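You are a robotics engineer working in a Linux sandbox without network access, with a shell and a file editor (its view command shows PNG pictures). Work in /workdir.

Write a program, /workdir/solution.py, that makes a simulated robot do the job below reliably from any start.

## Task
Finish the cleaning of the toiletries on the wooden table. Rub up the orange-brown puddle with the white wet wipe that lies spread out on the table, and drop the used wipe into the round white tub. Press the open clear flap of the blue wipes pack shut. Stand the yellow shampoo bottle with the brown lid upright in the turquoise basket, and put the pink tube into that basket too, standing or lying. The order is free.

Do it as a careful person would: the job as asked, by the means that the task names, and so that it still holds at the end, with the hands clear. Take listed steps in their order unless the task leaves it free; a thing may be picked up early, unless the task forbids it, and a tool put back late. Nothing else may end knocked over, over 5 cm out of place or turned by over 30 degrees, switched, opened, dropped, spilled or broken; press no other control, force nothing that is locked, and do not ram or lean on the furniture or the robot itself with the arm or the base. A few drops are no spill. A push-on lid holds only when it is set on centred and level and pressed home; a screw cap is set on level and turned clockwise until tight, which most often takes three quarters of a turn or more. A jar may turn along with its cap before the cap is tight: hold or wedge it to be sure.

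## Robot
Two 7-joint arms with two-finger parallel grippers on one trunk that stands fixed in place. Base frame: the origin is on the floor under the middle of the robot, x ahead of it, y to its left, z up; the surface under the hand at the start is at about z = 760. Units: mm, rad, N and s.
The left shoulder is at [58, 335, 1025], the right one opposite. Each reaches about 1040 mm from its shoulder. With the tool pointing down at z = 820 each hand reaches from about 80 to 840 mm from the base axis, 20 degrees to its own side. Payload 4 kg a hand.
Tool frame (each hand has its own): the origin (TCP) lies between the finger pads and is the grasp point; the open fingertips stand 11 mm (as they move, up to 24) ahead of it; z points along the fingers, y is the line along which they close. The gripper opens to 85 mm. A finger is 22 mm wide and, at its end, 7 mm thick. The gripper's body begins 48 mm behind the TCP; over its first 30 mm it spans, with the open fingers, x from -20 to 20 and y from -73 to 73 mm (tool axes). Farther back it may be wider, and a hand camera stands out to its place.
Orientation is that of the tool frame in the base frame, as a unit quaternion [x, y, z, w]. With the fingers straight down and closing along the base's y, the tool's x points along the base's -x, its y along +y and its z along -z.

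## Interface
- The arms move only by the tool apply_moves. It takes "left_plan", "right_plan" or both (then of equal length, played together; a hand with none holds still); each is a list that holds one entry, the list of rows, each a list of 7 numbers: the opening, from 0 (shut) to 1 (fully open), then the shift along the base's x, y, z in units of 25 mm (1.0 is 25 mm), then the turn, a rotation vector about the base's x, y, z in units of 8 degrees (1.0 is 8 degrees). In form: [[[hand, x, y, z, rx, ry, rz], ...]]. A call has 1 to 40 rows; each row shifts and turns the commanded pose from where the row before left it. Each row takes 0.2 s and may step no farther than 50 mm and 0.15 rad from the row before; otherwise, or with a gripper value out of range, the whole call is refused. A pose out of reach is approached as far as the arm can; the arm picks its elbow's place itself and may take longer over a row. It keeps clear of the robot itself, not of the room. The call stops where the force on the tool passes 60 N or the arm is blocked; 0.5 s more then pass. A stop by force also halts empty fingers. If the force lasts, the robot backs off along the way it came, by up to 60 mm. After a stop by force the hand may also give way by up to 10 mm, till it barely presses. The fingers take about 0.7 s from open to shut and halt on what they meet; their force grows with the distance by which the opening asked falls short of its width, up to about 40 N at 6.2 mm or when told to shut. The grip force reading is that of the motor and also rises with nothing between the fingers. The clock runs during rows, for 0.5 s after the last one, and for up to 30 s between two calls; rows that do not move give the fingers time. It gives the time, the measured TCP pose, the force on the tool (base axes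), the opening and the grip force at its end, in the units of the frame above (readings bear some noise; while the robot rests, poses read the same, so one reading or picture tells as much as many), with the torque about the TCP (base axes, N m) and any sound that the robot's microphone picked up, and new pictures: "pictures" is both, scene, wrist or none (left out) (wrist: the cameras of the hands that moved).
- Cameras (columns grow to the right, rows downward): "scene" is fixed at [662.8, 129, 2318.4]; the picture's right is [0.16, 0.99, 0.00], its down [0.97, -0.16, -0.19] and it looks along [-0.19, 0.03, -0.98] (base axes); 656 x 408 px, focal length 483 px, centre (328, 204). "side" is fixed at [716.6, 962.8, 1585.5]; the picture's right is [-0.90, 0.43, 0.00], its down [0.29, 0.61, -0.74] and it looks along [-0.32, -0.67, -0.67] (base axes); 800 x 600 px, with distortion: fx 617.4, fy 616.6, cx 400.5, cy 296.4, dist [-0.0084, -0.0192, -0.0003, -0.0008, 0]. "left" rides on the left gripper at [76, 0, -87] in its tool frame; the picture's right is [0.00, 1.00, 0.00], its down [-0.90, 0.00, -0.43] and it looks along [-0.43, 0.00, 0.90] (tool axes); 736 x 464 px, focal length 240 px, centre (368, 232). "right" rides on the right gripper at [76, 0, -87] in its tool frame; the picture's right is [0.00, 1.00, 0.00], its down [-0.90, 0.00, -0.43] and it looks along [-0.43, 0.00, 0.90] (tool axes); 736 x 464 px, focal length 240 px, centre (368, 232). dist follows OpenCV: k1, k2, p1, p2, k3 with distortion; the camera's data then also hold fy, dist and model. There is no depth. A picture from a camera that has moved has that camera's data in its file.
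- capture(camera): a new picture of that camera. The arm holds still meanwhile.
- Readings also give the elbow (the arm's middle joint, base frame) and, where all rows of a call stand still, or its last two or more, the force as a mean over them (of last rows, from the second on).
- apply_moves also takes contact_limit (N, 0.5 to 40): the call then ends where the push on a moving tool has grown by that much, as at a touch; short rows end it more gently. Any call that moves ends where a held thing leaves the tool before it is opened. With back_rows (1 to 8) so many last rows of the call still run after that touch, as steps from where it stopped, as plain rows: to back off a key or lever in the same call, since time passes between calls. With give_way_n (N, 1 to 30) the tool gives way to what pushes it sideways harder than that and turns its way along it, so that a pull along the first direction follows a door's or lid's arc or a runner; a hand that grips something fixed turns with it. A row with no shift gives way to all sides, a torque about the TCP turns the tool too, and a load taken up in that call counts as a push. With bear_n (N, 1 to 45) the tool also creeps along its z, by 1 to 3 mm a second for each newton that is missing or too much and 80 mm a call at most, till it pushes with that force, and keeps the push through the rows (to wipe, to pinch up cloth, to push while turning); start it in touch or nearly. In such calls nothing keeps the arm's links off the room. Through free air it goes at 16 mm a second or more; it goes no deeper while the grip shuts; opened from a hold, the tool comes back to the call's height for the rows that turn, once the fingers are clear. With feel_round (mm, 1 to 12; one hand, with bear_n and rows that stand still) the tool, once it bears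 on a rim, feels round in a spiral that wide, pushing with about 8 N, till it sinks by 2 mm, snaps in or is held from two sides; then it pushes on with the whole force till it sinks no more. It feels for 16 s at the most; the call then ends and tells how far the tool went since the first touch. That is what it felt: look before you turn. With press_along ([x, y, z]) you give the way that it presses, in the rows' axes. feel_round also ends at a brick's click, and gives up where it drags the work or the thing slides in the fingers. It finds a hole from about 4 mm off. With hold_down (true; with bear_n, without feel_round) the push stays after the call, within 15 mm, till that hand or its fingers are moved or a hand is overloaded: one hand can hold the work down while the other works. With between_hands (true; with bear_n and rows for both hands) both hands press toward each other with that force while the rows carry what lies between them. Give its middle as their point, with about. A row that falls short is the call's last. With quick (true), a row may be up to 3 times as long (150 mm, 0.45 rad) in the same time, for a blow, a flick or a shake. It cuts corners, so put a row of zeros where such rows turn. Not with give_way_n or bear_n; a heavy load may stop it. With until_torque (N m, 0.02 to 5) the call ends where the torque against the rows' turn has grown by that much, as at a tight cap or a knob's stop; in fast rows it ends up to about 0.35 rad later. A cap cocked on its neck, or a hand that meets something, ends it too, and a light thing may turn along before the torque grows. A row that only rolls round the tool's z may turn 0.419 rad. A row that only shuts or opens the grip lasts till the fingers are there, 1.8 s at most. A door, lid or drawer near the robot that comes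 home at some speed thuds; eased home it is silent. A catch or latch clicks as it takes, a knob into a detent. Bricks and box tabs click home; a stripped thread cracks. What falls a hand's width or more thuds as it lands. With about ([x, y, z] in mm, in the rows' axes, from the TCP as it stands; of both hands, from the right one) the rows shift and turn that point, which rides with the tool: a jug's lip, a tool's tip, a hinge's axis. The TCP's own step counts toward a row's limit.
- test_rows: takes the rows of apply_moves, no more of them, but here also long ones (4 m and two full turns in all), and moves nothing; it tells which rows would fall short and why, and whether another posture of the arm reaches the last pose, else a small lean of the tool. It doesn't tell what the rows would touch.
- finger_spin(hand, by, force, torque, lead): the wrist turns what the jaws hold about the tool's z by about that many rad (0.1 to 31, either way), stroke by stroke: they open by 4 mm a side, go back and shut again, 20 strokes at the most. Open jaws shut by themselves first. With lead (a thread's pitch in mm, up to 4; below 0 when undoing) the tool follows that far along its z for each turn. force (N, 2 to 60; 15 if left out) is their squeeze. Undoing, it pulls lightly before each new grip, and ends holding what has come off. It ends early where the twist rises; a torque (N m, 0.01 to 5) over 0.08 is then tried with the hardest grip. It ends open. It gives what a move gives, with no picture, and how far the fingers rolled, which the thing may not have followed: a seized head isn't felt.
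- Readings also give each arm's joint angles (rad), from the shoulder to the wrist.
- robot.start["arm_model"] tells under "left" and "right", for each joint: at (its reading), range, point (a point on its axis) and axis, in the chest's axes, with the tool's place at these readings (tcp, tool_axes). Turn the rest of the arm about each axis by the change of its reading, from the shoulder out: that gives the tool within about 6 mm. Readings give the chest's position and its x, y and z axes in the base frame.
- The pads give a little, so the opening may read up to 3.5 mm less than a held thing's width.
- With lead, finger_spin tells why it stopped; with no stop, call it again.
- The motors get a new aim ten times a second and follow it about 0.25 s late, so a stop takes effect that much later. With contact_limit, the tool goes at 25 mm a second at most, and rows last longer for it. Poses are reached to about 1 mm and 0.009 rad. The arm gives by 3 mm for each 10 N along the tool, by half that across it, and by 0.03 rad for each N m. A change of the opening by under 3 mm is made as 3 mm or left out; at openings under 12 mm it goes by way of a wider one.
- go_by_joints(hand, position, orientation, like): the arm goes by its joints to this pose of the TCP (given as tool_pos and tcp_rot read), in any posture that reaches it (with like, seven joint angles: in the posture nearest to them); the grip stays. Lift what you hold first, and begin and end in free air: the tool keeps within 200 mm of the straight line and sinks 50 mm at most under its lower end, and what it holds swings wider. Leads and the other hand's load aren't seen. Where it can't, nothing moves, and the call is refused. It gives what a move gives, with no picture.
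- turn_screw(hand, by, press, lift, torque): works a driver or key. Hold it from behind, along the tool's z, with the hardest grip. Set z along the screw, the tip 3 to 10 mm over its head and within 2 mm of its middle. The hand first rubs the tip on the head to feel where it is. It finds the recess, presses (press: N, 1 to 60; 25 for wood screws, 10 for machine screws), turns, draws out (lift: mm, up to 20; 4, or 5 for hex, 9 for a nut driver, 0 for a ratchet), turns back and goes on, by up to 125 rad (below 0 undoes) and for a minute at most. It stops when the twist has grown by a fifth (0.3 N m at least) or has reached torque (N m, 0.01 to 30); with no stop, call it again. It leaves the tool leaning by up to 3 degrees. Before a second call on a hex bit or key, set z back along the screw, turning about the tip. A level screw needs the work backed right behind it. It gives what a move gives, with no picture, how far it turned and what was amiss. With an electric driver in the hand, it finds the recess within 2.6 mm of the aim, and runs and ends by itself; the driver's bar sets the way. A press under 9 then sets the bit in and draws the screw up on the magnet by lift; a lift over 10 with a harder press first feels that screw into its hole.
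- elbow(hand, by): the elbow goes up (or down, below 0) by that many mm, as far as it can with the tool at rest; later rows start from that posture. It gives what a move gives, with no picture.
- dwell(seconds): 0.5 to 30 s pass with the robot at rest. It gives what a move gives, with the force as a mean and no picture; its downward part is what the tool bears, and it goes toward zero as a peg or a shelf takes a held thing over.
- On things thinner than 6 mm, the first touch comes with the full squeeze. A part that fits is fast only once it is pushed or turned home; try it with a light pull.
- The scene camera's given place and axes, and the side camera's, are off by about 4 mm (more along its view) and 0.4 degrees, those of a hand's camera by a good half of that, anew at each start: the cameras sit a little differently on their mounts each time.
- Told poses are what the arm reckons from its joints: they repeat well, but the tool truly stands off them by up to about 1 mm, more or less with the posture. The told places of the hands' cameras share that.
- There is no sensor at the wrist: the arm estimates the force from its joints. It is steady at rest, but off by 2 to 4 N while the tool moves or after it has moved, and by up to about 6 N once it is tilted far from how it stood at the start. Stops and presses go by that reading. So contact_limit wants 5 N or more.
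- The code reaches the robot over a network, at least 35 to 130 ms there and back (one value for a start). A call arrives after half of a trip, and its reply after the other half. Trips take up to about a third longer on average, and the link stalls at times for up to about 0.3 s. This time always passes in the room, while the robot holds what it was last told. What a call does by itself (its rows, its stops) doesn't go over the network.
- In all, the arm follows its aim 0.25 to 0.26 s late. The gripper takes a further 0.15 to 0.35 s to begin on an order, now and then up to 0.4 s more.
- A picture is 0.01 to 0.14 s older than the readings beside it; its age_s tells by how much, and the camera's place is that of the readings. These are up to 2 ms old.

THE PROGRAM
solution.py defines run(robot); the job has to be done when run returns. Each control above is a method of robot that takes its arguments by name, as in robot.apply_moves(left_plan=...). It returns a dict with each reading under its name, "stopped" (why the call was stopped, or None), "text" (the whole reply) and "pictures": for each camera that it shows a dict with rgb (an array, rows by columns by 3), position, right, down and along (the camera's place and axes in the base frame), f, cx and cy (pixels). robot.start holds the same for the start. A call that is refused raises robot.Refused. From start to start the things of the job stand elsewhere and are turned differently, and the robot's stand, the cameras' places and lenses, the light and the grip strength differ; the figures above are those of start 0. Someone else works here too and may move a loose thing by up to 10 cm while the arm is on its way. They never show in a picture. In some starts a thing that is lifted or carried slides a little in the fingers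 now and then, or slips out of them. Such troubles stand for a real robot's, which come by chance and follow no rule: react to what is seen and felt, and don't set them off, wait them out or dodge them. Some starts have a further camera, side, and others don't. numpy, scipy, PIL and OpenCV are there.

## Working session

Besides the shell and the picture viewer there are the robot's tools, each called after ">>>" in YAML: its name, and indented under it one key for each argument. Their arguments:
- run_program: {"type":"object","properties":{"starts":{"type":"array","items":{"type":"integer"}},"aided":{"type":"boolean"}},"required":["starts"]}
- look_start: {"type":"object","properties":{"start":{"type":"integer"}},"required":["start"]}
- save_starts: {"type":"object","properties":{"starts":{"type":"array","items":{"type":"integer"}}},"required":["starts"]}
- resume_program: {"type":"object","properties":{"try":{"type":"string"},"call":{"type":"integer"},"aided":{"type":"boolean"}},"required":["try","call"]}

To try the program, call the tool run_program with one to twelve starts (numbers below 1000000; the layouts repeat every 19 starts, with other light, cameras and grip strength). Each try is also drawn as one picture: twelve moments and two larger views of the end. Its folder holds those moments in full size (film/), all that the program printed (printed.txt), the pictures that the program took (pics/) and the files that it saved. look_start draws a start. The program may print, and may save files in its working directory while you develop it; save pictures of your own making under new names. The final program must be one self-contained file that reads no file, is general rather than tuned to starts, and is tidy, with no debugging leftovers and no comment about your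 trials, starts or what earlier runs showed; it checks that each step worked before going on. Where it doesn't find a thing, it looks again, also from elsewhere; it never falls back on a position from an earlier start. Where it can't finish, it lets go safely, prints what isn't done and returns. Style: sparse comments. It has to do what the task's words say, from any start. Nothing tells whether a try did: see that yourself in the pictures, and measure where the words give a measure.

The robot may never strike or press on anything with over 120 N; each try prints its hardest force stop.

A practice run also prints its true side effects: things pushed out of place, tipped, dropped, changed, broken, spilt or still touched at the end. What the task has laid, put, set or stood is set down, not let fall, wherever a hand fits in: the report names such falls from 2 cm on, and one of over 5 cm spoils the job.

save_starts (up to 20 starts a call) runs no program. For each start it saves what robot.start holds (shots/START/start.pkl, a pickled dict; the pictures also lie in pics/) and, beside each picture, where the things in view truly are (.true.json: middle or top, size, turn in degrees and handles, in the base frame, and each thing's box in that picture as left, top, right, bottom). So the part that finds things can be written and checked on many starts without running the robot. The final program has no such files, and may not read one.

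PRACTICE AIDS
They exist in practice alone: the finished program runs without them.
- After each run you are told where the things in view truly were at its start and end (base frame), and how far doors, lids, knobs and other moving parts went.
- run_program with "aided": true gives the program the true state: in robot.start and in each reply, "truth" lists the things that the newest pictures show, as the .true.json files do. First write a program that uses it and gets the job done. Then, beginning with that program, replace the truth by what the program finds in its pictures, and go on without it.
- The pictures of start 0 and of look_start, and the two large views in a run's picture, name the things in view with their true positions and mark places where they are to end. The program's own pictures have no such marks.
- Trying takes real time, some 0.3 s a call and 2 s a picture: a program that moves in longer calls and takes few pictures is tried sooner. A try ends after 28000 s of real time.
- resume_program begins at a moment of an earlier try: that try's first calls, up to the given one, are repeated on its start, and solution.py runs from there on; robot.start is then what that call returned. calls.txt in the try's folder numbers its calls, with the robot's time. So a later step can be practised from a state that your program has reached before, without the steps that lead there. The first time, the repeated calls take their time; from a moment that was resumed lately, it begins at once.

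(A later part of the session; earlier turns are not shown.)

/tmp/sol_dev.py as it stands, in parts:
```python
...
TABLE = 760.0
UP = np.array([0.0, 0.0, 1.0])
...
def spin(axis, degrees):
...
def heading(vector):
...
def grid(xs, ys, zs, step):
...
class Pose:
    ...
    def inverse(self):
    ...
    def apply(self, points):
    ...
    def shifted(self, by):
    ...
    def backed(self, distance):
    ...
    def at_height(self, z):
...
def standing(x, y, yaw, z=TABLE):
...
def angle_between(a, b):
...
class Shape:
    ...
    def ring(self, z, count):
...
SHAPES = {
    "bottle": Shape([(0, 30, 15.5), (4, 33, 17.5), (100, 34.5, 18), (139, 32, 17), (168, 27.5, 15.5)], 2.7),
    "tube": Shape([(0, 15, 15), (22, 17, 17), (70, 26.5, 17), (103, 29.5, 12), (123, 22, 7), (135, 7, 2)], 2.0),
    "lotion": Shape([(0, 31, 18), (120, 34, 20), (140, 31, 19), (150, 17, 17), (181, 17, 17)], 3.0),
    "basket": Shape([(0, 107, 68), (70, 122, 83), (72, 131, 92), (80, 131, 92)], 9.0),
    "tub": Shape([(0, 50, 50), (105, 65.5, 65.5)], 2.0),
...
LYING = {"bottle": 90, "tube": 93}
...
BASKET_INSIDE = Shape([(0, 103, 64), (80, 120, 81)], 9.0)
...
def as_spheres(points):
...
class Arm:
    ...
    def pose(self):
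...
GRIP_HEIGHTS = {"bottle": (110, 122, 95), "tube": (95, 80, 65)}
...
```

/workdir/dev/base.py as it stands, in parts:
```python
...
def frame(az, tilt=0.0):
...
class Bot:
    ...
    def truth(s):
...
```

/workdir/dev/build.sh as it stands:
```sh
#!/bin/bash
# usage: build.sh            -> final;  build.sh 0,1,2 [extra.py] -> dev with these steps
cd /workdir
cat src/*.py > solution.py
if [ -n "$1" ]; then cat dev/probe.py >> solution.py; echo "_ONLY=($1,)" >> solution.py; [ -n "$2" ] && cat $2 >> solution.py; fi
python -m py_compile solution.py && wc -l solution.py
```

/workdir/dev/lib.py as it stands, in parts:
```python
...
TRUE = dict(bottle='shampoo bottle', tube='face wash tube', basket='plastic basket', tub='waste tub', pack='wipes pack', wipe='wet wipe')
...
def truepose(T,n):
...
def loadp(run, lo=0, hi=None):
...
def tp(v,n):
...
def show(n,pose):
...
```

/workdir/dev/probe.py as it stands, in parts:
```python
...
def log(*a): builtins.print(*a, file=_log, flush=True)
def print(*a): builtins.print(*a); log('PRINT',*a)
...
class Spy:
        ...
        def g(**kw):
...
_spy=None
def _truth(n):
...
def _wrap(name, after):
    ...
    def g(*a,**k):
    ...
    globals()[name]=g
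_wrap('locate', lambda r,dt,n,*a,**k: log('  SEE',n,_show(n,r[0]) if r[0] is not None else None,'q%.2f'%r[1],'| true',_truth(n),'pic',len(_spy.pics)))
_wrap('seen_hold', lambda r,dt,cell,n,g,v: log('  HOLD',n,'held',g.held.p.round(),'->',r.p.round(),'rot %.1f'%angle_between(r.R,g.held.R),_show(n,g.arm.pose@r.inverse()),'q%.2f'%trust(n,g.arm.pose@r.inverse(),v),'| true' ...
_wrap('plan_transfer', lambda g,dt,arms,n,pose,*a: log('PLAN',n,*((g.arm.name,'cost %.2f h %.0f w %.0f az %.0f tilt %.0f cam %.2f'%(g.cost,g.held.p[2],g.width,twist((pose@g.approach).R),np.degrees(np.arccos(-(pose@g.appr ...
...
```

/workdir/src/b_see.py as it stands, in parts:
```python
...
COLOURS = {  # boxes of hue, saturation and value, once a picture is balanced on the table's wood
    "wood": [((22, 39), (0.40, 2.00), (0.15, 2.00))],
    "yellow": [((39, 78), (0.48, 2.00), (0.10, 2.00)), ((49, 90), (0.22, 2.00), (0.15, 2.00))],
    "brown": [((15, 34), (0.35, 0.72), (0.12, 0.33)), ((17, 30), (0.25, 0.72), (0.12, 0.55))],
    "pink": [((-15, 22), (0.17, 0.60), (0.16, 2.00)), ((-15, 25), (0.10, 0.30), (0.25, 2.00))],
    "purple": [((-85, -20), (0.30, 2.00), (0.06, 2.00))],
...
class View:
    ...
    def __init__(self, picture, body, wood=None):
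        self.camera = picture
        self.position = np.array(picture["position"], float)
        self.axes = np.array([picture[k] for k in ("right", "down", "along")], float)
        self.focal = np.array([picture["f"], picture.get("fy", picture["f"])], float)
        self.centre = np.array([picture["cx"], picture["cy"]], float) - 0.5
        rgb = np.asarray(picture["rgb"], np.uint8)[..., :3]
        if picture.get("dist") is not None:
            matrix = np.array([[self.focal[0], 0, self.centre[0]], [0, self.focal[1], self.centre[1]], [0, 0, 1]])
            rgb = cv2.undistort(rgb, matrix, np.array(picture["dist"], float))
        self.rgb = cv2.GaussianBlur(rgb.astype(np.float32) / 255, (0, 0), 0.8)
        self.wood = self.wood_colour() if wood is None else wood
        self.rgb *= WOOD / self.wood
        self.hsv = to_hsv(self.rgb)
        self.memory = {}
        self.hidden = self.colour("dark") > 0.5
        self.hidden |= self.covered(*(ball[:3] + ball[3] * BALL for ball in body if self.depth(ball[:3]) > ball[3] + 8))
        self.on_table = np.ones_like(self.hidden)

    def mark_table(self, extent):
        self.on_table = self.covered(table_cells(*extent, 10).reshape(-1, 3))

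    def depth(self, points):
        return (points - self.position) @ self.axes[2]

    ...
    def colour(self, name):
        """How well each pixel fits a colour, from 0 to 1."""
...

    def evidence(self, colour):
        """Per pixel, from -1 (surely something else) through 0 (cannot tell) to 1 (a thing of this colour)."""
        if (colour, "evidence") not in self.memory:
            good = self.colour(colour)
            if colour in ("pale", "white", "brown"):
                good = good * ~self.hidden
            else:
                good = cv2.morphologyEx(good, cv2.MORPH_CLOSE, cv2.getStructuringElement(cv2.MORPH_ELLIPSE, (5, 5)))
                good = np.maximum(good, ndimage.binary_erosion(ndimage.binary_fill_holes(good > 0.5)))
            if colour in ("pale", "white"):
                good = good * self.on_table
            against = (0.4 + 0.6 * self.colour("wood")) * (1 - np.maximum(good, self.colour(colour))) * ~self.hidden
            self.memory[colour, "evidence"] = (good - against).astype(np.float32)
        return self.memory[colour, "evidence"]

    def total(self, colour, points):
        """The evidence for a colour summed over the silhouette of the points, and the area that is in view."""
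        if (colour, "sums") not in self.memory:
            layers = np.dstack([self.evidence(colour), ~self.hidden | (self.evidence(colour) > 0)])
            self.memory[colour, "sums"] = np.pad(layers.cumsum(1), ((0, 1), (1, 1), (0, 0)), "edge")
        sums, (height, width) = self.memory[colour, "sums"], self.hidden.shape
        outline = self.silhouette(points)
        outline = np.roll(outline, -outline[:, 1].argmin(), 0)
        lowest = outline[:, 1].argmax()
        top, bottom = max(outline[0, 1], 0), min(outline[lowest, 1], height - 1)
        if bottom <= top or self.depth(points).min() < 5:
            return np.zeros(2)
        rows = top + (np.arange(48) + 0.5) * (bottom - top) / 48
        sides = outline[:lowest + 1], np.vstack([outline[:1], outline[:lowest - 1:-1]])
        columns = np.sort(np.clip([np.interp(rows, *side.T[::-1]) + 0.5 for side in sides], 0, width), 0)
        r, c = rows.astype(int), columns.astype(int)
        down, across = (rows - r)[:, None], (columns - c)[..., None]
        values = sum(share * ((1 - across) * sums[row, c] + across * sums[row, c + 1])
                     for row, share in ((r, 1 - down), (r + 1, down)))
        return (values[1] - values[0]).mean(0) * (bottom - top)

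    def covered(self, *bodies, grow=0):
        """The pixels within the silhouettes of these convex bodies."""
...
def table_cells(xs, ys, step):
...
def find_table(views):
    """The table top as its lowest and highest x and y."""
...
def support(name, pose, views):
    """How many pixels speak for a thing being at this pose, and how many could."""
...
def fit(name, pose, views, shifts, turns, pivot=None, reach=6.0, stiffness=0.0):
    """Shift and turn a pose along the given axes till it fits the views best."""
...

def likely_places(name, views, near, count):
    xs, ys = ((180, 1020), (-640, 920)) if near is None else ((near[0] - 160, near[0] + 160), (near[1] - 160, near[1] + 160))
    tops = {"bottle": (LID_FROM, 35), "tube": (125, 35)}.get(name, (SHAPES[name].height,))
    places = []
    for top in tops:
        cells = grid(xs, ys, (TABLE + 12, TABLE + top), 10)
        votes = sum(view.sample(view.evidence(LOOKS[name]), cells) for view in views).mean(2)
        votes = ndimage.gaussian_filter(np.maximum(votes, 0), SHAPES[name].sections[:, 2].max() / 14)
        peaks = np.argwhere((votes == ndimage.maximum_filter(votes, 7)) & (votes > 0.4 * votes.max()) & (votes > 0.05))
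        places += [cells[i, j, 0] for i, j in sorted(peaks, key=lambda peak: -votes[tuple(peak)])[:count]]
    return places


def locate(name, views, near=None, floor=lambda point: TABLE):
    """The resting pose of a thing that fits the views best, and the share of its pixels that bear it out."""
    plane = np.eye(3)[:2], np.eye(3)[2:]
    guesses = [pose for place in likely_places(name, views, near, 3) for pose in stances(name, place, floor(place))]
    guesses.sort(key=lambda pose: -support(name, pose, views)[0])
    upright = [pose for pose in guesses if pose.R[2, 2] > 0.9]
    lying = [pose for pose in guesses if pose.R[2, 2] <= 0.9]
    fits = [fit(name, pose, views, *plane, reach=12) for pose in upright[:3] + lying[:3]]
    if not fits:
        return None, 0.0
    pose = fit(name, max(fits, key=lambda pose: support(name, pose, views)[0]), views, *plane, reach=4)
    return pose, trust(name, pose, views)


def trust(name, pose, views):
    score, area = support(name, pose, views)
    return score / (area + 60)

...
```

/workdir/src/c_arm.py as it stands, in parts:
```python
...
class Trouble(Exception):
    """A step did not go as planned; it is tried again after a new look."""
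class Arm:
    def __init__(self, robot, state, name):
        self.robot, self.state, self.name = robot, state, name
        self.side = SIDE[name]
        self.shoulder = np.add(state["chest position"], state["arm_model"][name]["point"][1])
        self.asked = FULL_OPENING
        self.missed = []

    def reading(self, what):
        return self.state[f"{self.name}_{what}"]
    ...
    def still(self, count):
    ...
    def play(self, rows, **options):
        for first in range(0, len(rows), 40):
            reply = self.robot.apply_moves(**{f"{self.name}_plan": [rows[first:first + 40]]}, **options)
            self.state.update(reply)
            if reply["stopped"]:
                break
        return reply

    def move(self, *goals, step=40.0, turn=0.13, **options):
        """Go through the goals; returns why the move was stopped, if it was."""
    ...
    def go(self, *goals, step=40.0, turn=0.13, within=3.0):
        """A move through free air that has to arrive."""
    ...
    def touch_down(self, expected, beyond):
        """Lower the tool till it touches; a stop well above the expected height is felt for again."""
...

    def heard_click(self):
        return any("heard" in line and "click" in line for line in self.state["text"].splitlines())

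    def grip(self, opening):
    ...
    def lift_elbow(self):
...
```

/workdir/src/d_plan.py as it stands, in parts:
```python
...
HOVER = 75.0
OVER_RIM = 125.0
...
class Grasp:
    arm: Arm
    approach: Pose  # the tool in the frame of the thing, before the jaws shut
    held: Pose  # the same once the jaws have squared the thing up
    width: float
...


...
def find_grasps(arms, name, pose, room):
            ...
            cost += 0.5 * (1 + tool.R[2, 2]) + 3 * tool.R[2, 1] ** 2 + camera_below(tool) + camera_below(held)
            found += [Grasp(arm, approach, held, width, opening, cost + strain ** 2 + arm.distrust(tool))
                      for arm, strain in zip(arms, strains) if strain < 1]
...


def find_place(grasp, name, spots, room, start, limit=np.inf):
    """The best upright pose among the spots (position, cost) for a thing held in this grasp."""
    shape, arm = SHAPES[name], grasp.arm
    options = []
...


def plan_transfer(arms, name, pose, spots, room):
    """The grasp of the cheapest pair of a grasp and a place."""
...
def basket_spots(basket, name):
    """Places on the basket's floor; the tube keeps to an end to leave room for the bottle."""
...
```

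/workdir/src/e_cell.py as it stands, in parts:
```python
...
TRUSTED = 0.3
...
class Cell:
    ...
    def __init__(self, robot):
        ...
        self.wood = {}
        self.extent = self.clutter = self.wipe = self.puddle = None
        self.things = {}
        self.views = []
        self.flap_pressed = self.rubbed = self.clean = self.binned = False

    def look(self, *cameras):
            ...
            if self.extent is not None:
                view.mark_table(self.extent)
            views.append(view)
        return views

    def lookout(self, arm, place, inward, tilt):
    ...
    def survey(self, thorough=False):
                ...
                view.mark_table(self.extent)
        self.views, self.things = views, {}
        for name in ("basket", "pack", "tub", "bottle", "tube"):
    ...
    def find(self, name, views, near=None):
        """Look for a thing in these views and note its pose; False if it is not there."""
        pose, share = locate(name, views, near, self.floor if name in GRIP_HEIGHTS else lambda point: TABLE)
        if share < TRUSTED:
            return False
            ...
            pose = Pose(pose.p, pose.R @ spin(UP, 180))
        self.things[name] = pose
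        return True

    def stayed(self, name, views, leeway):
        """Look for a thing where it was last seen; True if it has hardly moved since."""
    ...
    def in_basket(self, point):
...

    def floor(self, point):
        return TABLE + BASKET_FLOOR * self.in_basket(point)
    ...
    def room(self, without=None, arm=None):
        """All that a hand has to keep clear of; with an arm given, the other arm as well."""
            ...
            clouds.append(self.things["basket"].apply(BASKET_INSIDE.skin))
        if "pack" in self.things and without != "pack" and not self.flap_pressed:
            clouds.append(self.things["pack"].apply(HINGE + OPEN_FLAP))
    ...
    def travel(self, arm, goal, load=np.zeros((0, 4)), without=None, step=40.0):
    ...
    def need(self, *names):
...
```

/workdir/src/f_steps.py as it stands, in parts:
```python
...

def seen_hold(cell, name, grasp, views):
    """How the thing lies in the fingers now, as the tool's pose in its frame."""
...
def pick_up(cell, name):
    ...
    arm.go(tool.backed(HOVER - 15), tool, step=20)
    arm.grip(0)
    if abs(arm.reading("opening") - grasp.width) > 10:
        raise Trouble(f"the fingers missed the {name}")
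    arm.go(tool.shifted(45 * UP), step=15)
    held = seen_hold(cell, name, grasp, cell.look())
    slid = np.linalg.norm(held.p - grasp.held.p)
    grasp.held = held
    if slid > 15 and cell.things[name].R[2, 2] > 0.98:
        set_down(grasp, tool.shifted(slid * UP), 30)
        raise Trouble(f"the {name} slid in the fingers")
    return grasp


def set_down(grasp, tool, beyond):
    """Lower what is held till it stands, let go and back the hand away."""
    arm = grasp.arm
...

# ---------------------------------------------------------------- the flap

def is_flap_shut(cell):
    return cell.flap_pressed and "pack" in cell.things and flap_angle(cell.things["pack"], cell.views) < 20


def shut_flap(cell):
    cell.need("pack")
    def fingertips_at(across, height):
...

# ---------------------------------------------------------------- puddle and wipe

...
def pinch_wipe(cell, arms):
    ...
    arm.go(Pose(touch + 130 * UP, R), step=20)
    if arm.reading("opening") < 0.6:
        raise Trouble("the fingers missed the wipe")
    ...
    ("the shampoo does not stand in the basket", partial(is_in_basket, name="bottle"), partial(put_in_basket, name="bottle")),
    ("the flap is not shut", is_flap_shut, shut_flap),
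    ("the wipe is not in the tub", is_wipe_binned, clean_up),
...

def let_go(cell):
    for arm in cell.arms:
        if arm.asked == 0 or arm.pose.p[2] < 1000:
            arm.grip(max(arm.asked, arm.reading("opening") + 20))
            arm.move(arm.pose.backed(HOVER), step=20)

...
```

```bash
cd /workdir && python - <<'E'
s=open('src/b_see.py').read()
s=s.replace('''[((39, 78), (0.48, 2.00), (0.10, 2.00)), ((49, 90), (0.22, 2.00), (0.15, 2.00))],''','''[((39, 78), (0.48, 2.00), (0.10, 2.00))],
    "faded yellow": [((43, 100), (0.20, 2.00), (0.15, 2.00))],''')
s=s.replace('''[((-15, 22), (0.17, 0.60), (0.16, 2.00)), ((-15, 25), (0.10, 0.30), (0.25, 2.00))],''','''[((-15, 22), (0.17, 0.60), (0.16, 2.00))],
    "faded pink": [((-20, 28), (0.08, 0.30), (0.22, 2.00))],''')
s=s.replace('''        self.on_table = np.ones_like(self.hidden)
''','''        self.on_table = np.ones_like(self.hidden)
        self.in_basket = self.basket_wall = np.zeros_like(self.hidden)
''')
s=s.replace('''    def depth(self, points):''','''    def mark_basket(self, pose):
        """Colours fade in the basket's light, and its near wall hides what is behind it."""
        self.in_basket = self.covered(pose.apply(SHAPES["basket"].hull))
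        self.basket_wall = self.in_basket & ~self.covered(pose.apply(BASKET_INSIDE.ring(80, 28)))

    def depth(self, points):''',1)
a=s.index('    def evidence(self'); b=s.index('    def total(self')
s=s[:a]+'''    def evidence(self, colour):
        """Per pixel, from -1 (surely something else) through 0 (cannot tell) to 1 (a thing of this colour)."""
        if (colour, "evidence") not in self.memory:
            plain, telling = self.colour(colour), ~self.hidden
            if f"faded {colour}" in COLOURS:
                plain = np.maximum(plain, self.colour(f"faded {colour}") * self.in_basket)
                telling = telling & ~self.basket_wall
            if colour in ("pale", "white", "brown"):
                good = plain * telling * (self.on_table | (colour == "brown"))
            else:
                good = cv2.morphologyEx(plain, cv2.MORPH_CLOSE, cv2.getStructuringElement(cv2.MORPH_ELLIPSE, (5, 5)))
                good = np.maximum(good, ndimage.binary_erosion(ndimage.binary_fill_holes(good > 0.5)))
            against = (0.4 + 0.6 * self.colour("wood")) * (1 - np.maximum(good, plain)) * telling
            self.memory[colour, "evidence"] = (good - against).astype(np.float32)
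        return self.memory[colour, "evidence"]

'''+s[b:]
s=s.replace("layers = np.dstack([self.evidence(colour), ~self.hidden | (self.evidence(colour) > 0)])","layers = np.dstack([self.evidence(colour), self.evidence(colour) != 0])")
s=s.replace('''def likely_places(name, views, near, count):
    xs, ys = ((180, 1020), (-640, 920)) if near is None else ((near[0] - 160, near[0] + 160), (near[1] - 160, near[1] + 160))
''','''def likely_places(name, views, area, count):
''')
s=s.replace("cells = grid(xs, ys, (TABLE + 12, TABLE + top), 10)","cells = grid(*area, (TABLE + 12, TABLE + top), 10)")
s=s.replace("def locate(name, views, near=None, floor=lambda point: TABLE):","def locate(name, views, area, floor=lambda point: TABLE):").replace("likely_places(name, views, near, 3)","likely_places(name, views, area, 3)")
open('src/b_see.py','w').write(s)
E
cat >> dev/lib.py <<'E'
def prep(V):
    T=V[-1].truth; w=T[TRUE['wipe']]['centre']; 
    ext=find_table(V)
    for v in V: v.mark_table(ext); v.mark_basket(truepose(T,'basket') if 'foot_top_z' not in T[TRUE['basket']] else standing(*T[TRUE['basket']]['centre'][:2],T[TRUE['basket']]['yaw']))
    return ext
E
cat > dev/t9.py <<'E'
from lib import *
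for r,lo,hi in [('011_start39',40,46),('011_start41',44,50),('011_start43',54,60),('011_start40',36,42),('011_start38',36,46),('011_start39',0,6),('011_start43',0,6)]:
    V=loadp(r,lo,hi)[lo:]; ext=prep(V)
    for tag,W in (('all',V),('noside',[v for v in V if v.name!='side'])):
        for n in ('bottle','tube'):
            t=V[-1].truth[TRUE[n]]; pose,q=locate(n,W,ext,lambda p:764 if lo else 760)
            print(r[-2:],tag,n,show(n,pose),'q%.2f'%q,t['centre'],t['yaw'],t['tilt'],end=' ')
            f=fit(n,pose,W,np.eye(3),np.eye(3),reach=12); f=fit(n,f,W,np.eye(3),np.eye(3),reach=8)
            print('FREE',show(n,f),'gain %.2f'%(support(n,f,W)[0]/support(n,pose,W)[0]))
E
python dev/t9.py
```

```text
39 all bottle [601.0, 410.0, 837.0] yaw 162 tilt 0 q0.61 [603.0, 407.0, 836.0] -15.0 0 FREE [600.0, 411.0, 831.0] yaw 163 tilt 4 gain 1.03
39 all tube [602.0, 305.0, 837.0] yaw 102 tilt 0 q0.77 [602.0, 303.0, 836.0] -81.0 180 FREE [599.0, 305.0, 844.0] yaw 98 tilt 3 gain 1.03
39 noside bottle [600.0, 410.0, 837.0] yaw -18 tilt 0 q0.58 [603.0, 407.0, 836.0] -15.0 0 FREE [599.0, 412.0, 830.0] yaw -18 tilt 4 gain 1.06
39 noside tube [603.0, 304.0, 837.0] yaw 102 tilt 0 q0.79 [602.0, 303.0, 836.0] -81.0 180 FREE [599.0, 305.0, 844.0] yaw 98 tilt 3 gain 1.04
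41 all bottle [655.0, 235.0, 837.0] yaw 143 tilt 0 q0.61 [653.0, 235.0, 836.0] -34.0 0 FREE [657.0, 235.0, 831.0] yaw 144 tilt 1 gain 1.03
41 all tube [602.0, 151.0, 837.0] yaw 83 tilt 0 q0.66 [604.0, 145.0, 836.0] -99.0 180 FREE [601.0, 150.0, 846.0] yaw 83 tilt 2 gain 1.08
41 noside bottle [655.0, 236.0, 837.0] yaw 144 tilt 0 q0.58 [653.0, 235.0, 836.0] -34.0 0 FREE [658.0, 235.0, 829.0] yaw 145 tilt 1 gain 1.04
41 noside tube [602.0, 151.0, 837.0] yaw 83 tilt 0 q0.67 [604.0, 145.0, 836.0] -99.0 180 FREE [601.0, 150.0, 844.0] yaw 83 tilt 2 gain 1.08
43 all bottle [575.0, 478.0, 837.0] yaw 48 tilt 0 q0.77 [576.0, 479.0, 836.0] -123.0 0 FREE [574.0, 477.0, 838.0] yaw 48 tilt 1 gain 1.00
43 all tube [672.0, 444.0, 837.0] yaw 150 tilt 0 q0.56 [672.0, 442.0, 836.0] -33.0 180 FREE [675.0, 446.0, 832.0] yaw 147 tilt 2 gain 1.03
43 noside bottle [576.0, 480.0, 837.0] yaw 48 tilt 0 q0.71 [576.0, 479.0, 836.0] -123.0 0 FREE [576.0, 482.0, 833.0] yaw 49 tilt 1 gain 1.02
43 noside tube [672.0, 444.0, 837.0] yaw -29 tilt 0 q0.81 [672.0, 442.0, 836.0] -33.0 180 FREE [675.0, 446.0, 830.0] yaw -33 tilt 1 gain 1.03
40 all bottle [705.0, 429.0, 837.0] yaw 120 tilt 0 q0.76 [706.0, 433.0, 836.0] 120.0 0 FREE [703.0, 428.0, 839.0] yaw 119 tilt 1 gain 1.02
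40 all tube [691.0, 354.0, 837.0] yaw 105 tilt 0 q0.85 [692.0, 358.0, 836.0] -72.0 180 FREE [690.0, 354.0, 838.0] yaw 105 tilt 0 gain 1.00
40 noside bottle [705.0, 429.0, 837.0] yaw 120 tilt 0 q0.73 [706.0, 433.0, 836.0] 120.0 0 FREE [703.0, 428.0, 839.0] yaw 120 tilt 1 gain 1.02
40 noside tube [691.0, 354.0, 837.0] yaw 105 tilt 0 q0.86 [692.0, 358.0, 836.0] -72.0 180 FREE [691.0, 354.0, 838.0] yaw 104 tilt 1 gain 1.00
38 all bottle [575.0, 515.0, 782.0] yaw 141 tilt 90 q0.63 [576.0, 502.0, 818.0] -45.0 55 FREE [574.0, 502.0, 818.0] yaw 135 tilt 56 gain 1.55
38 all tube [619.0, 462.0, 837.0] yaw 126 tilt 0 q0.68 [620.0, 464.0, 836.0] -52.0 180 FREE [619.0, 462.0, 839.0] yaw 124 tilt 2 gain 1.01
38 noside bottle [573.0, 517.0, 782.0] yaw 144 tilt 90 q0.68 [576.0, 502.0, 818.0] -45.0 55 FREE [574.0, 500.0, 821.0] yaw 140 tilt 56 gain 1.46
38 noside tube [620.0, 462.0, 837.0] yaw 126 tilt 0 q0.76 [620.0, 464.0, 836.0] -52.0 180 FREE [619.0, 462.0, 841.0] yaw 125 tilt 4 gain 1.01
39 all bottle [520.0, 104.0, 833.0] yaw -175 tilt 0 q0.86 [521.0, 105.0, 833.0] -2.0 0 FREE [520.0, 105.0, 831.0] yaw -177 tilt 2 gain 1.01
39 all tube [853.0, 224.0, 833.0] yaw 96 tilt 0 q0.81 [854.0, 222.0, 833.0] -82.0 180 FREE [852.0, 224.0, 839.0] yaw 95 tilt 1 gain 1.04
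39 noside bottle [519.0, 103.0, 833.0] yaw -171 tilt 0 q0.85 [521.0, 105.0, 833.0] -2.0 0 FREE [519.0, 104.0, 830.0] yaw -175 tilt 1 gain 1.02
39 noside tube [852.0, 224.0, 833.0] yaw 95 tilt 0 q0.80 [854.0, 222.0, 833.0] -82.0 180 FREE [850.0, 224.0, 841.0] yaw 93 tilt 2 gain 1.03
43 all bottle [516.0, -64.0, 833.0] yaw 79 tilt 0 q0.85 [517.0, -62.0, 833.0] 77.0 0 FREE [516.0, -64.0, 831.0] yaw 79 tilt 0 gain 1.01
43 all tube [855.0, 269.0, 833.0] yaw 92 tilt 0 q0.81 [854.0, 272.0, 833.0] -82.0 180 FREE [855.0, 268.0, 834.0] yaw 92 tilt 1 gain 1.00
43 noside bottle [516.0, -63.0, 833.0] yaw 80 tilt 0 q0.84 [517.0, -62.0, 833.0] 77.0 0 FREE [516.0, -64.0, 831.0] yaw 79 tilt 0 gain 1.01
43 noside tube [857.0, 272.0, 833.0] yaw 94 tilt 0 q0.85 [854.0, 272.0, 833.0] -82.0 180 FREE [858.0, 272.0, 832.0] yaw 93 tilt 1 gain 1.01
```

```bash
cd /workdir && python - <<'E'
s=open('src/b_see.py').read()
s=s.replace('''    pose = fit(name, max(fits, key=lambda pose: support(name, pose, views)[0]), views, *plane, reach=4)
    return pose, trust(name, pose, views)
''','''    pose = fit(name, max(fits, key=lambda pose: support(name, pose, views)[0]), views, *plane, reach=4)
    if name in LYING:
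        leaning = fit(name, fit(name, pose, views, np.eye(3), np.eye(3), reach=12), views, np.eye(3), np.eye(3))
        if leaning.R[:, 2] @ pose.R[:, 2] < 0.985 and support(name, leaning, views)[0] > 1.15 * support(name, pose, views)[0]:
            pose = leaning
    return pose, trust(name, pose, views)
''')
open('src/b_see.py','w').write(s)

s=open('src/e_cell.py').read()
s=s.replace('''                view.mark_table(self.extent)
            views.append(view)''','''                view.mark_table(self.extent)
            if "basket" in self.things:
                view.mark_basket(self.things["basket"])
            views.append(view)''')
s=s.replace('''        pose, share = locate(name, views, near, self.floor if name in GRIP_HEIGHTS else lambda point: TABLE)
''','''        area = self.extent if near is None else near[:2, None] + [-160, 160]
        pose, share = locate(name, views, area, self.floor if name in LYING else lambda point: TABLE)
''')
s=s.replace('''        self.things[name] = pose
        return True''','''        self.things[name] = pose
        for view in views if name == "basket" else ():
            view.mark_basket(pose)
        return True''')
s=s.replace("self.flap_pressed = self.rubbed","self.flap_shut = self.rubbed").replace("not self.flap_pressed","not self.flap_shut")
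s=s.replace("        self.views = []\n","").replace("self.views, self.things = views, {}","self.things = {}")
open('src/e_cell.py','w').write(s)
E
cat > dev/t10.py <<'E'
from lib import *
import types
# in-hand estimates against truth, from the looks that were taken while holding
for r in ['011_start38','011_start39','011_start40','011_start41','011_start43']:
    V=loadp(r,0,56); ext=prep(V[:6])
    k=0
    while k<len(V)-3:
        v=V[k]
        if v.name=='scene' and 10<v.state['left_opening']<40:
            W=V[k:k+4]; T=W[-1].truth; arm=Arm(None,v.state,'left'); tool=arm.pose
            n=min(('bottle','tube'),key=lambda n:np.linalg.norm(T[TRUE[n]]['centre']-tool.p))
            true=tp(W[-1],n); out=[]
            for w in W: w.mark_table(ext); w.mark_basket(truepose(T,'basket'))
            for U in (W,W[:3]):
                p=fit(n,true,U,tool.R.T,tool.R.T[1:2],tool.p); p=fit(n,p,U,tool.R.T,tool.R.T[1:2],tool.p,reach=3)
                p2=fit(n,true,U,tool.R.T,np.zeros((0,3)))
                out.append('rot %4.1f d %s q%.2f | d %s q%.2f'%(angle_between(p.R,true.R),(p.apply([0,0,73])-true.apply([0,0,73])).round().astype(int),trust(n,p,U),(p2.p-true.p).round().astype(int),trust(n,p2,U)))
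            print(r[-2:],k,n,T[TRUE[n]]['tilt'],' || '.join(out))
        k+=1
E
python dev/t10.py
```

```text
38 10 tube 177 rot  5.3 d [ 3 -8 -3] q0.77 | d [ 1 -6 -5] q0.76 || rot  5.3 d [ 3 -8 -3] q0.77 | d [ 1 -6 -5] q0.76
38 14 tube 178 rot  1.8 d [ 0 -4 -4] q0.72 | d [ 0 -4 -3] q0.72 || rot  0.1 d [ 0 -4 -3] q0.72 | d [ 0 -4 -3] q0.72
38 28 bottle 1 rot  0.9 d [-1  0 -3] q0.72 | d [-2  0 -1] q0.72 || rot  0.4 d [ 1 -1 -3] q0.69 | d [ 0  0 -2] q0.67
38 32 bottle 1 rot  1.0 d [ 0 -3 -4] q0.82 | d [-1 -2 -3] q0.80 || rot  1.3 d [ 0 -3 -3] q0.80 | d [-1 -2 -4] q0.78
39 10 tube 179 rot  2.6 d [-2 -4  6] q0.63 | d [-3 -3  8] q0.61 || rot  9.9 d [  4 -11   0] q0.72 | d [ 2 -9 -4] q0.64
39 14 tube 180 rot  1.2 d [ 0 -2  4] q0.64 | d [-1 -1  4] q0.63 || rot  8.1 d [ 1 -8  2] q0.69 | d [ 0 -4  1] q0.62
39 28 bottle 0 rot  2.9 d [ 0  0 -3] q0.88 | d [ 3  0 -3] q0.85 || rot  3.5 d [-1  0 -3] q0.91 | d [ 4  0 -4] q0.89
39 32 bottle 2 rot  1.0 d [-1  1 -4] q0.80 | d [-1  0 -3] q0.79 || rot  1.9 d [-2  0 -7] q0.81 | d [-1  0 -6] q0.80
39 36 bottle 3 rot  0.4 d [-2  0 -5] q0.79 | d [-2  0 -5] q0.79 || rot  1.0 d [-3  0 -6] q0.80 | d [-2  0 -7] q0.80
40 10 tube 176 rot  0.3 d [-1 -6  0] q0.76 | d [-1 -6  0] q0.76 || rot  0.8 d [-1 -8 -4] q0.78 | d [-1 -7 -3] q0.77
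40 14 tube 176 rot  2.0 d [-2 -6 -4] q0.82 | d [-2 -6 -3] q0.82 || rot  0.5 d [-2 -6 -4] q0.81 | d [-2 -6 -5] q0.82
40 28 bottle 1 rot  1.5 d [-3 -4 -1] q0.90 | d [-3 -1  0] q0.88 || rot  0.0 d [-3 -1  0] q0.88 | d [-3 -1  0] q0.88
40 32 bottle 1 rot  0.0 d [-1 -4 -1] q0.90 | d [-1 -4 -2] q0.90 || rot  0.2 d [-1 -4 -1] q0.88 | d [-1 -4 -1] q0.88
41 10 tube 179 rot  2.6 d [ 2 -5 -3] q0.80 | d [ 2 -6 -3] q0.81 || rot  1.5 d [ 2 -6 -4] q0.81 | d [ 2 -6 -3] q0.81
41 14 tube 179 rot  1.5 d [-1 -3  0] q0.77 | d [-1 -3  0] q0.77 || rot  2.6 d [-1 -7 -2] q0.83 | d [-2 -6 -3] q0.82
41 28 bottle 1 rot  0.8 d [ 3  0 -1] q0.88 | d [2 1 0] q0.87 || rot  0.0 d [2 1 0] q0.86 | d [2 1 0] q0.86
41 32 bottle 2 rot  2.4 d [-2  1  0] q0.78 | d [0 0 1] q0.79 || rot  1.5 d [-2  1 -1] q0.80 | d [ 1  0 -1] q0.79
41 36 bottle 1 rot  2.2 d [-1  1 -1] q0.80 | d [-1  1  1] q0.79 || rot  1.8 d [-2  1  0] q0.79 | d [-1  1  1] q0.78
41 40 bottle 1 rot  1.5 d [ 0  1 -2] q0.80 | d [1 1 0] q0.79 || rot  3.0 d [-1  2 -1] q0.78 | d [0 2 0] q0.77
43 10 tube 178 rot  3.6 d [ 2 -6 -3] q0.77 | d [ 2 -8 -5] q0.74 || rot 11.2 d [ 3 -8 -1] q0.77 | d [ 2 -7 -4] q0.71
43 14 tube 179 rot  3.5 d [ 3 -3 -1] q0.71 | d [ 3 -3 -3] q0.69 || rot  3.5 d [ 3 -3 -1] q0.71 | d [ 3 -3 -3] q0.69
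43 28 bottle 1 rot  1.5 d [ 1 -3 -1] q0.88 | d [ 2  0 -1] q0.86 || rot  1.5 d [ 1 -3 -1] q0.87 | d [ 2  0 -1] q0.87
43 46 bottle 1 rot  1.9 d [ 1 -1 -1] q0.89 | d [ 2  1 -1] q0.89 || rot  1.9 d [ 1 -1 -1] q0.89 | d [ 2  1 -1] q0.89
43 50 bottle 0 rot  0.2 d [-1 -1 -2] q0.89 | d [-1 -2 -2] q0.89 || rot  3.1 d [ 2  3 -3] q0.90 | d [ 0  0 -3] q0.87
```

```bash
cd /workdir && python - <<'E'
s=open('src/f_steps.py').read()
a=s.index('def seen_hold'); b=s.index('# ---------------------------------------------------------------- the flap')
s=s[:a]+'''def seen_hold(grasp, views):
    """How the thing lies in the fingers now, as the tool's pose in its frame."""
    name, tool = grasp.name, grasp.arm.pose
    if not grasp.arm.holds(4):
        raise Trouble(f"the {name} has slipped out")
    expected = tool @ grasp.held.inverse()
    closing = tool.R[:, 1]
    sinking = closing[2] * closing - UP
    fits = []
    for turns, axes in (([0], np.zeros((0, 3))), (range(-90, 91, 15), closing[None])):
        guesses = [Pose(tool.p + spin(closing, turn) @ (expected.p - tool.p) + slide * sinking, spin(closing, turn) @ expected.R)
                   for slide in (0, 12, 24, 36, 48) for turn in turns]
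        guess = max(guesses, key=lambda pose: support(name, pose, views)[0])
        fits.append(fit(name, fit(name, guess, views, tool.R.T, axes, tool.p), views, tool.R.T, axes, tool.p, reach=3))
    slid, swung = (support(name, pose, views)[0] for pose in fits)
    pose = fits[int(swung > 1.12 * slid and angle_between(fits[1].R, expected.R) > 5)]
    if trust(name, pose, views) < TRUSTED:
        return grasp.held
    return pose.shifted(closing * (closing @ (expected.p - pose.p))).inverse() @ tool


def pick_up(cell, name):
    cell.need(name, "basket")
    grasp = plan_transfer(cell.arms, name, cell.things[name], basket_spots(cell.things["basket"], name), cell.room(name))
    if grasp is None:
        raise Trouble(f"no way to take hold of the {name}")
    arm = grasp.arm
    arm.asked = grasp.opening
    cell.travel(arm, (cell.things[name] @ grasp.approach).backed(HOVER))
    arm.lift_elbow()
    if not cell.stayed(name, cell.look(), 12):
        raise Trouble(f"the {name} has been moved")
    tool = cell.things[name] @ grasp.approach
    arm.go(tool.backed(HOVER - 15), tool, step=20)
    arm.grip(0)
    if abs(arm.reading("opening") - grasp.width) > 10:
        raise Trouble(f"the fingers missed the {name}")
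    cell.grasp = grasp
    arm.go(tool.shifted(45 * UP), step=15)
    planned, grasp.held = grasp.held, seen_hold(grasp, cell.look())
    if np.linalg.norm(planned.p - grasp.held.p) > 18 and cell.things[name].R[2, 2] > 0.98:
        set_down(cell, standing(*arm.pose.apply(grasp.held.inverse().p)[:2], heading((arm.pose @ grasp.held.inverse()).R[:, 0])))
        raise Trouble(f"the {name} slid in the fingers")


def carry(cell, spots):
    """Take the held thing to above the best of the spots, and return that place."""
    grasp = cell.grasp
    arm, name = grasp.arm, grasp.name
    place = find_place(grasp, spots, cell.room(name, arm), arm.pose)[1]
    if place is None:
        raise Trouble(f"no place to set the {name} down")
    body = np.vstack([SHAPES[name].outline, SHAPES[name].ring(0, 28) - 20 * UP])
    cell.travel(arm, (place @ grasp.held).shifted(OVER_RIM * UP), as_spheres(grasp.held.inverse().apply(body)), name, 30)
    arm.lift_elbow()
    return place


def set_down(cell, place):
    """Lower the held thing till it stands, let go and back away; False if something is in the way."""
    grasp = cell.grasp
    arm, tool = grasp.arm, place @ grasp.held
    if arm.touch_down(tool, 30) and arm.pose.p[2] > tool.p[2] + 45:
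        arm.go(arm.pose.at_height(tool.p[2] + OVER_RIM), step=15)
        return False
    arm.grip(min(grasp.opening, grasp.width + 20))
    cell.grasp = None
    arm.move(arm.pose.backed(HOVER), step=15)
    return True


def put_in_basket(cell, name):
    pick_up(cell, name)
    grasp = cell.grasp
    for _ in range(6):
        place = carry(cell, basket_spots(cell.things["basket"], name))
        views = cell.look()
        before, grasp.held = grasp.held, seen_hold(grasp, views)
        steady = np.linalg.norm(before.p - grasp.held.p) < 10 and angle_between(before.R, grasp.held.R) < 4
        if cell.stayed("basket", views, 8) and steady and set_down(cell, place):
            return
    raise Trouble(f"the {name} could not be set down")


def put_aside(cell):
    """Stand the held thing on a free part of the table, or else on whatever is under it."""
    arm = cell.grasp.arm
    spots = table_cells(*(cell.extent + [70, -70]), 50).reshape(-1, 3)
    spots = [(spot, np.linalg.norm(spot[:2] - arm.pose.p[:2]) / 300) for spot in spots if cell.is_bare(spot)]
    try:
        if set_down(cell, carry(cell, spots)):
            return
    except (Trouble, cell.robot.Refused):
        pass
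    arm.touch_down(arm.pose.at_height(TABLE + 20), 0)


'''+s[b:]
a=s.index('def is_flap_shut'); b=s.index('def shut_flap')
s=s[:a]+s[b:]
a=s.index('    arm.grip(0)\n    arm.go(Pose(fingertips_at(-60'); b=s.index('# ---------------------------------------------------------------- puddle and wipe')
s=s[:a]+'''    arm.grip(0)
    arm.go(Pose(fingertips_at(-60, 90), R), Pose(fingertips_at(*sweep[0]), R), step=20)
    arm.clicked = False
    arm.go(*(Pose(fingertips_at(*at), R) for at in sweep[1:]), step=10)
    arm.move(Pose(fingertips_at(50, -12), R), step=3, contact_limit=6)
    for force in (12, 25, 42):
        if not arm.clicked:
            arm.play(arm.still(6), bear_n=force)
    cell.flap_shut = arm.clicked
    arm.move(Pose(fingertips_at(50, 110), R), step=25)
    if not cell.flap_shut:
        raise Trouble("the flap did not click")


'''+s[b:]
s=s.replace("is_flap_shut, shut_flap","lambda cell: cell.flap_shut, shut_flap")
s=s.replace('''def let_go(cell):
    for arm in cell.arms:''','''def let_go(cell):
    if cell.grasp and cell.grasp.arm.holds(4):
        put_aside(cell)
    cell.grasp = None
    for arm in cell.arms:''')
s=s.replace('arm.reading("opening") < 0.6','not arm.holds()')
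open('src/f_steps.py','w').write(s)

s=open('src/c_arm.py').read()
s=s.replace("        self.missed = []\n","        self.missed = []\n        self.clicked = False\n")
s=s.replace('''            self.state.update(reply)
            if reply''','''            self.state.update(reply)
            self.clicked |= any("heard" in line and "click" in line for line in reply["text"].splitlines())
            if reply''')
s=s.replace('''    def heard_click(self):
        return any("heard" in line and "click" in line for line in self.state["text"].splitlines())
''','''    def holds(self, thickness=0.6):
        return self.asked == 0 and self.reading("opening") >= thickness
''')
open('src/c_arm.py','w').write(s)

s=open('src/d_plan.py').read()
s=s.replace("    arm: Arm\n","    arm: Arm\n    name: str\n").replace("Grasp(arm, approach","Grasp(arm, name, approach")
s=s.replace("def find_place(grasp, name, spots,","def find_place(grasp, spots,").replace("shape, arm = SHAPES[name], grasp.arm","shape, arm = SHAPES[grasp.name], grasp.arm").replace("find_place(grasp, name, spots","find_place(grasp, spots")
open('src/d_plan.py','w').write(s)

s=open('src/e_cell.py').read()
s=s.replace("self.extent = self.clutter = self.wipe = self.puddle = None","self.extent = self.clutter = self.wipe = self.puddle = self.grasp = None")
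s=s.replace('''    def floor(self, point):''','''    def is_bare(self, point):
        patches = [patch for patch in (self.wipe, self.puddle) if patch is not None]
        return not self.in_basket(point) and all(np.linalg.norm(patch - point, axis=1).min() > 90 for patch in patches)

    def floor(self, point):''')
open('src/e_cell.py','w').write(s)

s=open('dev/probe.py').read()
s=s.replace("lambda r,dt,cell,n,g,v: log('  HOLD',n,","lambda r,dt,g,v: (lambda n: log('  HOLD',n,").replace("""'| true',_truth(n),'pic',len(_spy.pics)))
_wrap('plan_transfer'""","""'| true',_truth(n),'pic',len(_spy.pics)))(g.name))
_wrap('plan_transfer'""")
s='\n'.join(l for l in s.split('\n') if 'flap_angle' not in l)
open('dev/probe.py','w').write(s)
E
dev/build.sh 3
```

```text
1248 solution.py
```

>>> run_program:
  starts: [44,47,55,56]
  aided: true

```text
start 44: the program ran to its end; ended at 125 s after 68 calls; force stops 0; side effects: none; picture: runs/012_start44/film.png
truly, at the start (base frame, mm): wet wipe middle [371.0, 25.0, 761.0], its own corners [[451.0, 91.0, 760.0], [273.0, 61.0, 760.0], [280.0, 24.0, 761.0], [457.0, 54.0, 761.0]], 66% lying open; waste tub middle [515.0, 510.0, 813.0], turned -148.0 degrees; wipes pack flap middle [434.0, -246.0, 823.0], turned to 120.0 degrees (shut 0.0, open 176.0); shampoo bottle middle [638.0, -92.0, 833.0], turned -124.0 degrees; basket top [617.0, 230.0, 764.0], turned 113.0 degrees; face wash tube middle [854.0, 272.0, 833.0], turned -82.0 degrees; plastic basket middle [617.0, 230.0, 800.0], turned 113.0 degrees; shampoo bottle lid middle [638.0, -92.0, 915.0], turned to -0.0 degrees (shut 0.0, open 150.0); wipes pack middle [427.0, -204.0, 778.0], turned -170.0 degrees; bottle cap middle [840.0, -97.0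, 932.0], turned -90.0 degrees
truly, at the end (base frame, mm): wet wipe middle [506.0, 511.0, 777.0], its own corners [[543.0, 552.0, 793.0], [510.0, 544.0, 764.0], [509.0, 524.0, 765.0], [546.0, 537.0, 765.0]], 23% lying open; waste tub middle [515.0, 510.0, 813.0], turned -148.0 degrees; wipes pack flap middle [434.0, -246.0, 823.0], turned to 120.0 degrees (shut 0.0, open 176.0); shampoo bottle middle [638.0, -92.0, 833.0], turned -124.0 degrees; basket top [617.0, 230.0, 764.0], turned 113.0 degrees; face wash tube middle [854.0, 272.0, 833.0], turned -82.0 degrees; plastic basket middle [617.0, 230.0, 800.0], turned 113.0 degrees; shampoo bottle lid middle [638.0, -92.0, 915.0], turned to -0.0 degrees (shut 0.0, open 150.0); wipes pack middle [427.0, -204.0, 778.0], turned -170.0 degrees; bottle cap middle [852.0, 188.0, 924.0], turned -87.0 degrees; body wash bottle lid middle [838.0, -198.0, 889.0], turned to -0.0 degrees (shut 0.0, open 150.0); sun lotion tube middle [833.0, -304.0, 833.0], turned -98.0 degrees
truly, parts that move: wipes pack flap turns from 0 (shut) to 176 (open) degrees: 120 at the start, 120 to 120 on the way, 120 at the end; shampoo bottle lid turns from 0 (shut) to 150 (open) degrees: -0 at the start, -0 to -0 on the way, -0 at the end; body wash bottle lid turns from 0 (shut) to 150 (open) degrees: -0 at the start, -0 to -0 on the way, -0 at the end

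start 47: the program ran to its end; ended at 127 s after 68 calls; force stops 0; side effects: none; picture: runs/012_start47/film.png
truly, at the start (base frame, mm): wet wipe middle [371.0, -25.0, 761.0], its own corners [[451.0, 41.0, 760.0], [273.0, 11.0, 760.0], [280.0, -26.0, 761.0], [457.0, 4.0, 761.0]], 66% lying open; waste tub middle [440.0, 490.0, 813.0], turned -106.0 degrees; wipes pack flap middle [434.0, -296.0, 823.0], turned to 120.0 degrees (shut 0.0, open 176.0); shampoo bottle middle [679.0, -118.0, 833.0], turned 40.0 degrees; basket top [574.0, 156.0, 764.0], turned 91.0 degrees; face wash tube middle [853.0, 222.0, 833.0], turned -82.0 degrees; plastic basket middle [574.0, 156.0, 800.0], turned 91.0 degrees; shampoo bottle lid middle [679.0, -118.0, 915.0], turned to -0.0 degrees (shut 0.0, open 150.0); wipes pack middle [427.0, -253.0, 778.0], turned -170.0 degrees; bottle cap middle [840.0, -147.0, 932.0], turned -90.0 degrees
truly, at the end (base frame, mm): wet wipe middle [457.0, 496.0, 778.0], its own corners [[409.0, 509.0, 769.0], [450.0, 481.0, 764.0], [420.0, 460.0, 765.0], [421.0, 527.0, 780.0]], 21% lying open; waste tub middle [440.0, 490.0, 813.0], turned -106.0 degrees; wipes pack flap middle [434.0, -296.0, 823.0], turned to 120.0 degrees (shut 0.0, open 176.0); shampoo bottle middle [679.0, -118.0, 833.0], turned 40.0 degrees; basket top [574.0, 156.0, 764.0], turned 91.0 degrees; face wash tube middle [853.0, 222.0, 833.0], turned -82.0 degrees; plastic basket middle [574.0, 156.0, 800.0], turned 91.0 degrees; wipes pack middle [427.0, -253.0, 778.0], turned -170.0 degrees; shampoo bottle lid middle [679.0, -118.0, 915.0], turned to -0.0 degrees (shut 0.0, open 150.0); body wash bottle lid middle [839.0, -248.0, 889.0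], turned to -0.0 degrees (shut 0.0, open 150.0); bottle cap middle [840.0, -147.0, 932.0], turned -90.0 degrees; sun lotion tube middle [833.0, -353.0, 833.0], turned -98.0 degrees; bottle cap middle [851.0, 138.0, 924.0], turned -87.0 degrees
truly, parts that move: wipes pack flap turns from 0 (shut) to 176 (open) degrees: 120 at the start, 120 to 120 on the way, 120 at the end; shampoo bottle lid turns from 0 (shut) to 150 (open) degrees: -0 at the start, -0 to -0 on the way, -0 at the end; body wash bottle lid turns from 0 (shut) to 150 (open) degrees: -0 at the start, -0 to -0 on the way, -0 at the end

start 55: the program ran to its end; ended at 121 s after 68 calls; force stops 0; side effects: none; picture: runs/012_start55/film.png
truly, at the start (base frame, mm): wet wipe middle [371.0, -25.0, 761.0], its own corners [[451.0, 41.0, 760.0], [273.0, 11.0, 760.0], [280.0, -26.0, 761.0], [457.0, 4.0, 761.0]], 66% lying open; waste tub middle [322.0, 283.0, 813.0], turned 89.0 degrees; wipes pack flap middle [434.0, -296.0, 823.0], turned to 120.0 degrees (shut 0.0, open 176.0); shampoo bottle middle [578.0, 103.0, 833.0], turned -91.0 degrees; basket top [637.0, 313.0, 764.0], turned 62.0 degrees; face wash tube middle [854.0, 222.0, 833.0], turned -82.0 degrees; plastic basket middle [637.0, 313.0, 800.0], turned 62.0 degrees; wipes pack middle [427.0, -254.0, 778.0], turned -170.0 degrees; shampoo bottle lid middle [578.0, 103.0, 915.0], turned to -0.0 degrees (shut 0.0, open 150.0); bottle cap middle [840.0, -147.0, 932.0], turned -90.0 degrees
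truly, at the end (base frame, mm): wet wipe middle [321.0, 295.0, 777.0], its own corners [[304.0, 273.0, 764.0], [356.0, 252.0, 764.0], [366.0, 277.0, 767.0], [293.0, 305.0, 764.0]], 21% lying open; waste tub middle [320.0, 284.0, 813.0], turned 89.0 degrees; wipes pack flap middle [434.0, -296.0, 823.0], turned to 120.0 degrees (shut 0.0, open 176.0); shampoo bottle middle [578.0, 103.0, 833.0], turned -91.0 degrees; basket top [637.0, 313.0, 764.0], turned 62.0 degrees; face wash tube middle [854.0, 222.0, 833.0], turned -82.0 degrees; plastic basket middle [637.0, 313.0, 800.0], turned 62.0 degrees; shampoo bottle lid middle [578.0, 103.0, 915.0], turned to -0.0 degrees (shut 0.0, open 150.0); wipes pack middle [427.0, -254.0, 778.0], turned -170.0 degrees; body wash bottle lid middle [838.0, -248.0, 889.0], turned to -0.0 degrees (shut 0.0, open 150.0); bottle cap middle [840.0, -147.0, 932.0], turned -90.0 degrees; sun lotion tube middle [833.0, -354.0, 833.0], turned -98.0 degrees; bottle cap middle [852.0, 138.0, 924.0], turned -87.0 degrees
truly, parts that move: wipes pack flap turns from 0 (shut) to 176 (open) degrees: 120 at the start, 120 to 120 on the way, 120 at the end; shampoo bottle lid turns from 0 (shut) to 150 (open) degrees: -0 at the start, -0 to -0 on the way, -0 at the end; body wash bottle lid turns from 0 (shut) to 150 (open) degrees: -0 at the start, -0 to -0 on the way, -0 at the end

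start 56: the program ran to its end; ended at 255 s after 158 calls; force stops 0; side effects: none; picture: runs/012_start56/film.png
truly, at the start (base frame, mm): wet wipe middle [371.0, -25.0, 761.0], its own corners [[451.0, 41.0, 760.0], [273.0, 11.0, 760.0], [280.0, -26.0, 761.0], [457.0, 4.0, 761.0]], 66% lying open; waste tub middle [343.0, 559.0, 813.0], turned -14.0 degrees; wipes pack flap middle [434.0, -296.0, 823.0], turned to 120.0 degrees (shut 0.0, open 176.0); shampoo bottle middle [519.0, -58.0, 833.0], turned -135.0 degrees; basket top [474.0, 332.0, 764.0], turned 4.0 degrees; face wash tube middle [854.0, 222.0, 833.0], turned -82.0 degrees; plastic basket middle [474.0, 332.0, 800.0], turned 4.0 degrees; shampoo bottle lid middle [519.0, -58.0, 915.0], turned to -0.0 degrees (shut 0.0, open 150.0); wipes pack middle [427.0, -254.0, 778.0], turned -170.0 degrees
truly, at the end (base frame, mm): wet wipe middle [353.0, 558.0, 773.0], its own corners [[357.0, 593.0, 778.0], [333.0, 585.0, 764.0], [315.0, 582.0, 764.0], [375.0, 582.0, 770.0]], 19% lying open; waste tub middle [343.0, 559.0, 813.0], turned -14.0 degrees; wipes pack flap middle [434.0, -296.0, 823.0], turned to 120.0 degrees (shut 0.0, open 176.0); shampoo bottle middle [519.0, -58.0, 833.0], turned -135.0 degrees; basket top [474.0, 332.0, 764.0], turned 4.0 degrees; face wash tube middle [854.0, 222.0, 833.0], turned -82.0 degrees; plastic basket middle [474.0, 332.0, 800.0], turned 4.0 degrees; shampoo bottle lid middle [519.0, -58.0, 915.0], turned to -0.0 degrees (shut 0.0, open 150.0); wipes pack middle [427.0, -254.0, 778.0], turned -170.0 degrees; body wash bottle lid middle [838.0, -248.0, 889.0], turned to -0.0 degrees (shut 0.0, open 150.0); bottle cap middle [840.0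, -147.0, 932.0], turned -90.0 degrees; sun lotion tube middle [833.0, -354.0, 833.0], turned -98.0 degrees; bottle cap middle [852.0, 138.0, 924.0], turned -87.0 degrees
truly, parts that move: wipes pack flap turns from 0 (shut) to 176 (open) degrees: 120 at the start, 120 to 120 on the way, 120 at the end; shampoo bottle lid turns from 0 (shut) to 150 (open) degrees: -0 at the start, -0 to -0 on the way, -0 at the end; body wash bottle lid turns from 0 (shut) to 150 (open) degrees: -0 at the start, -0 to -0 on the way, -0 at the end
Looking again: no room for the hand.
Looking again: no room for the hand.
Looking again: no room for the hand.
Looking again: no room for the hand.
Looking again: no room for the hand.
Not done: the wipe is not in the tub.
```

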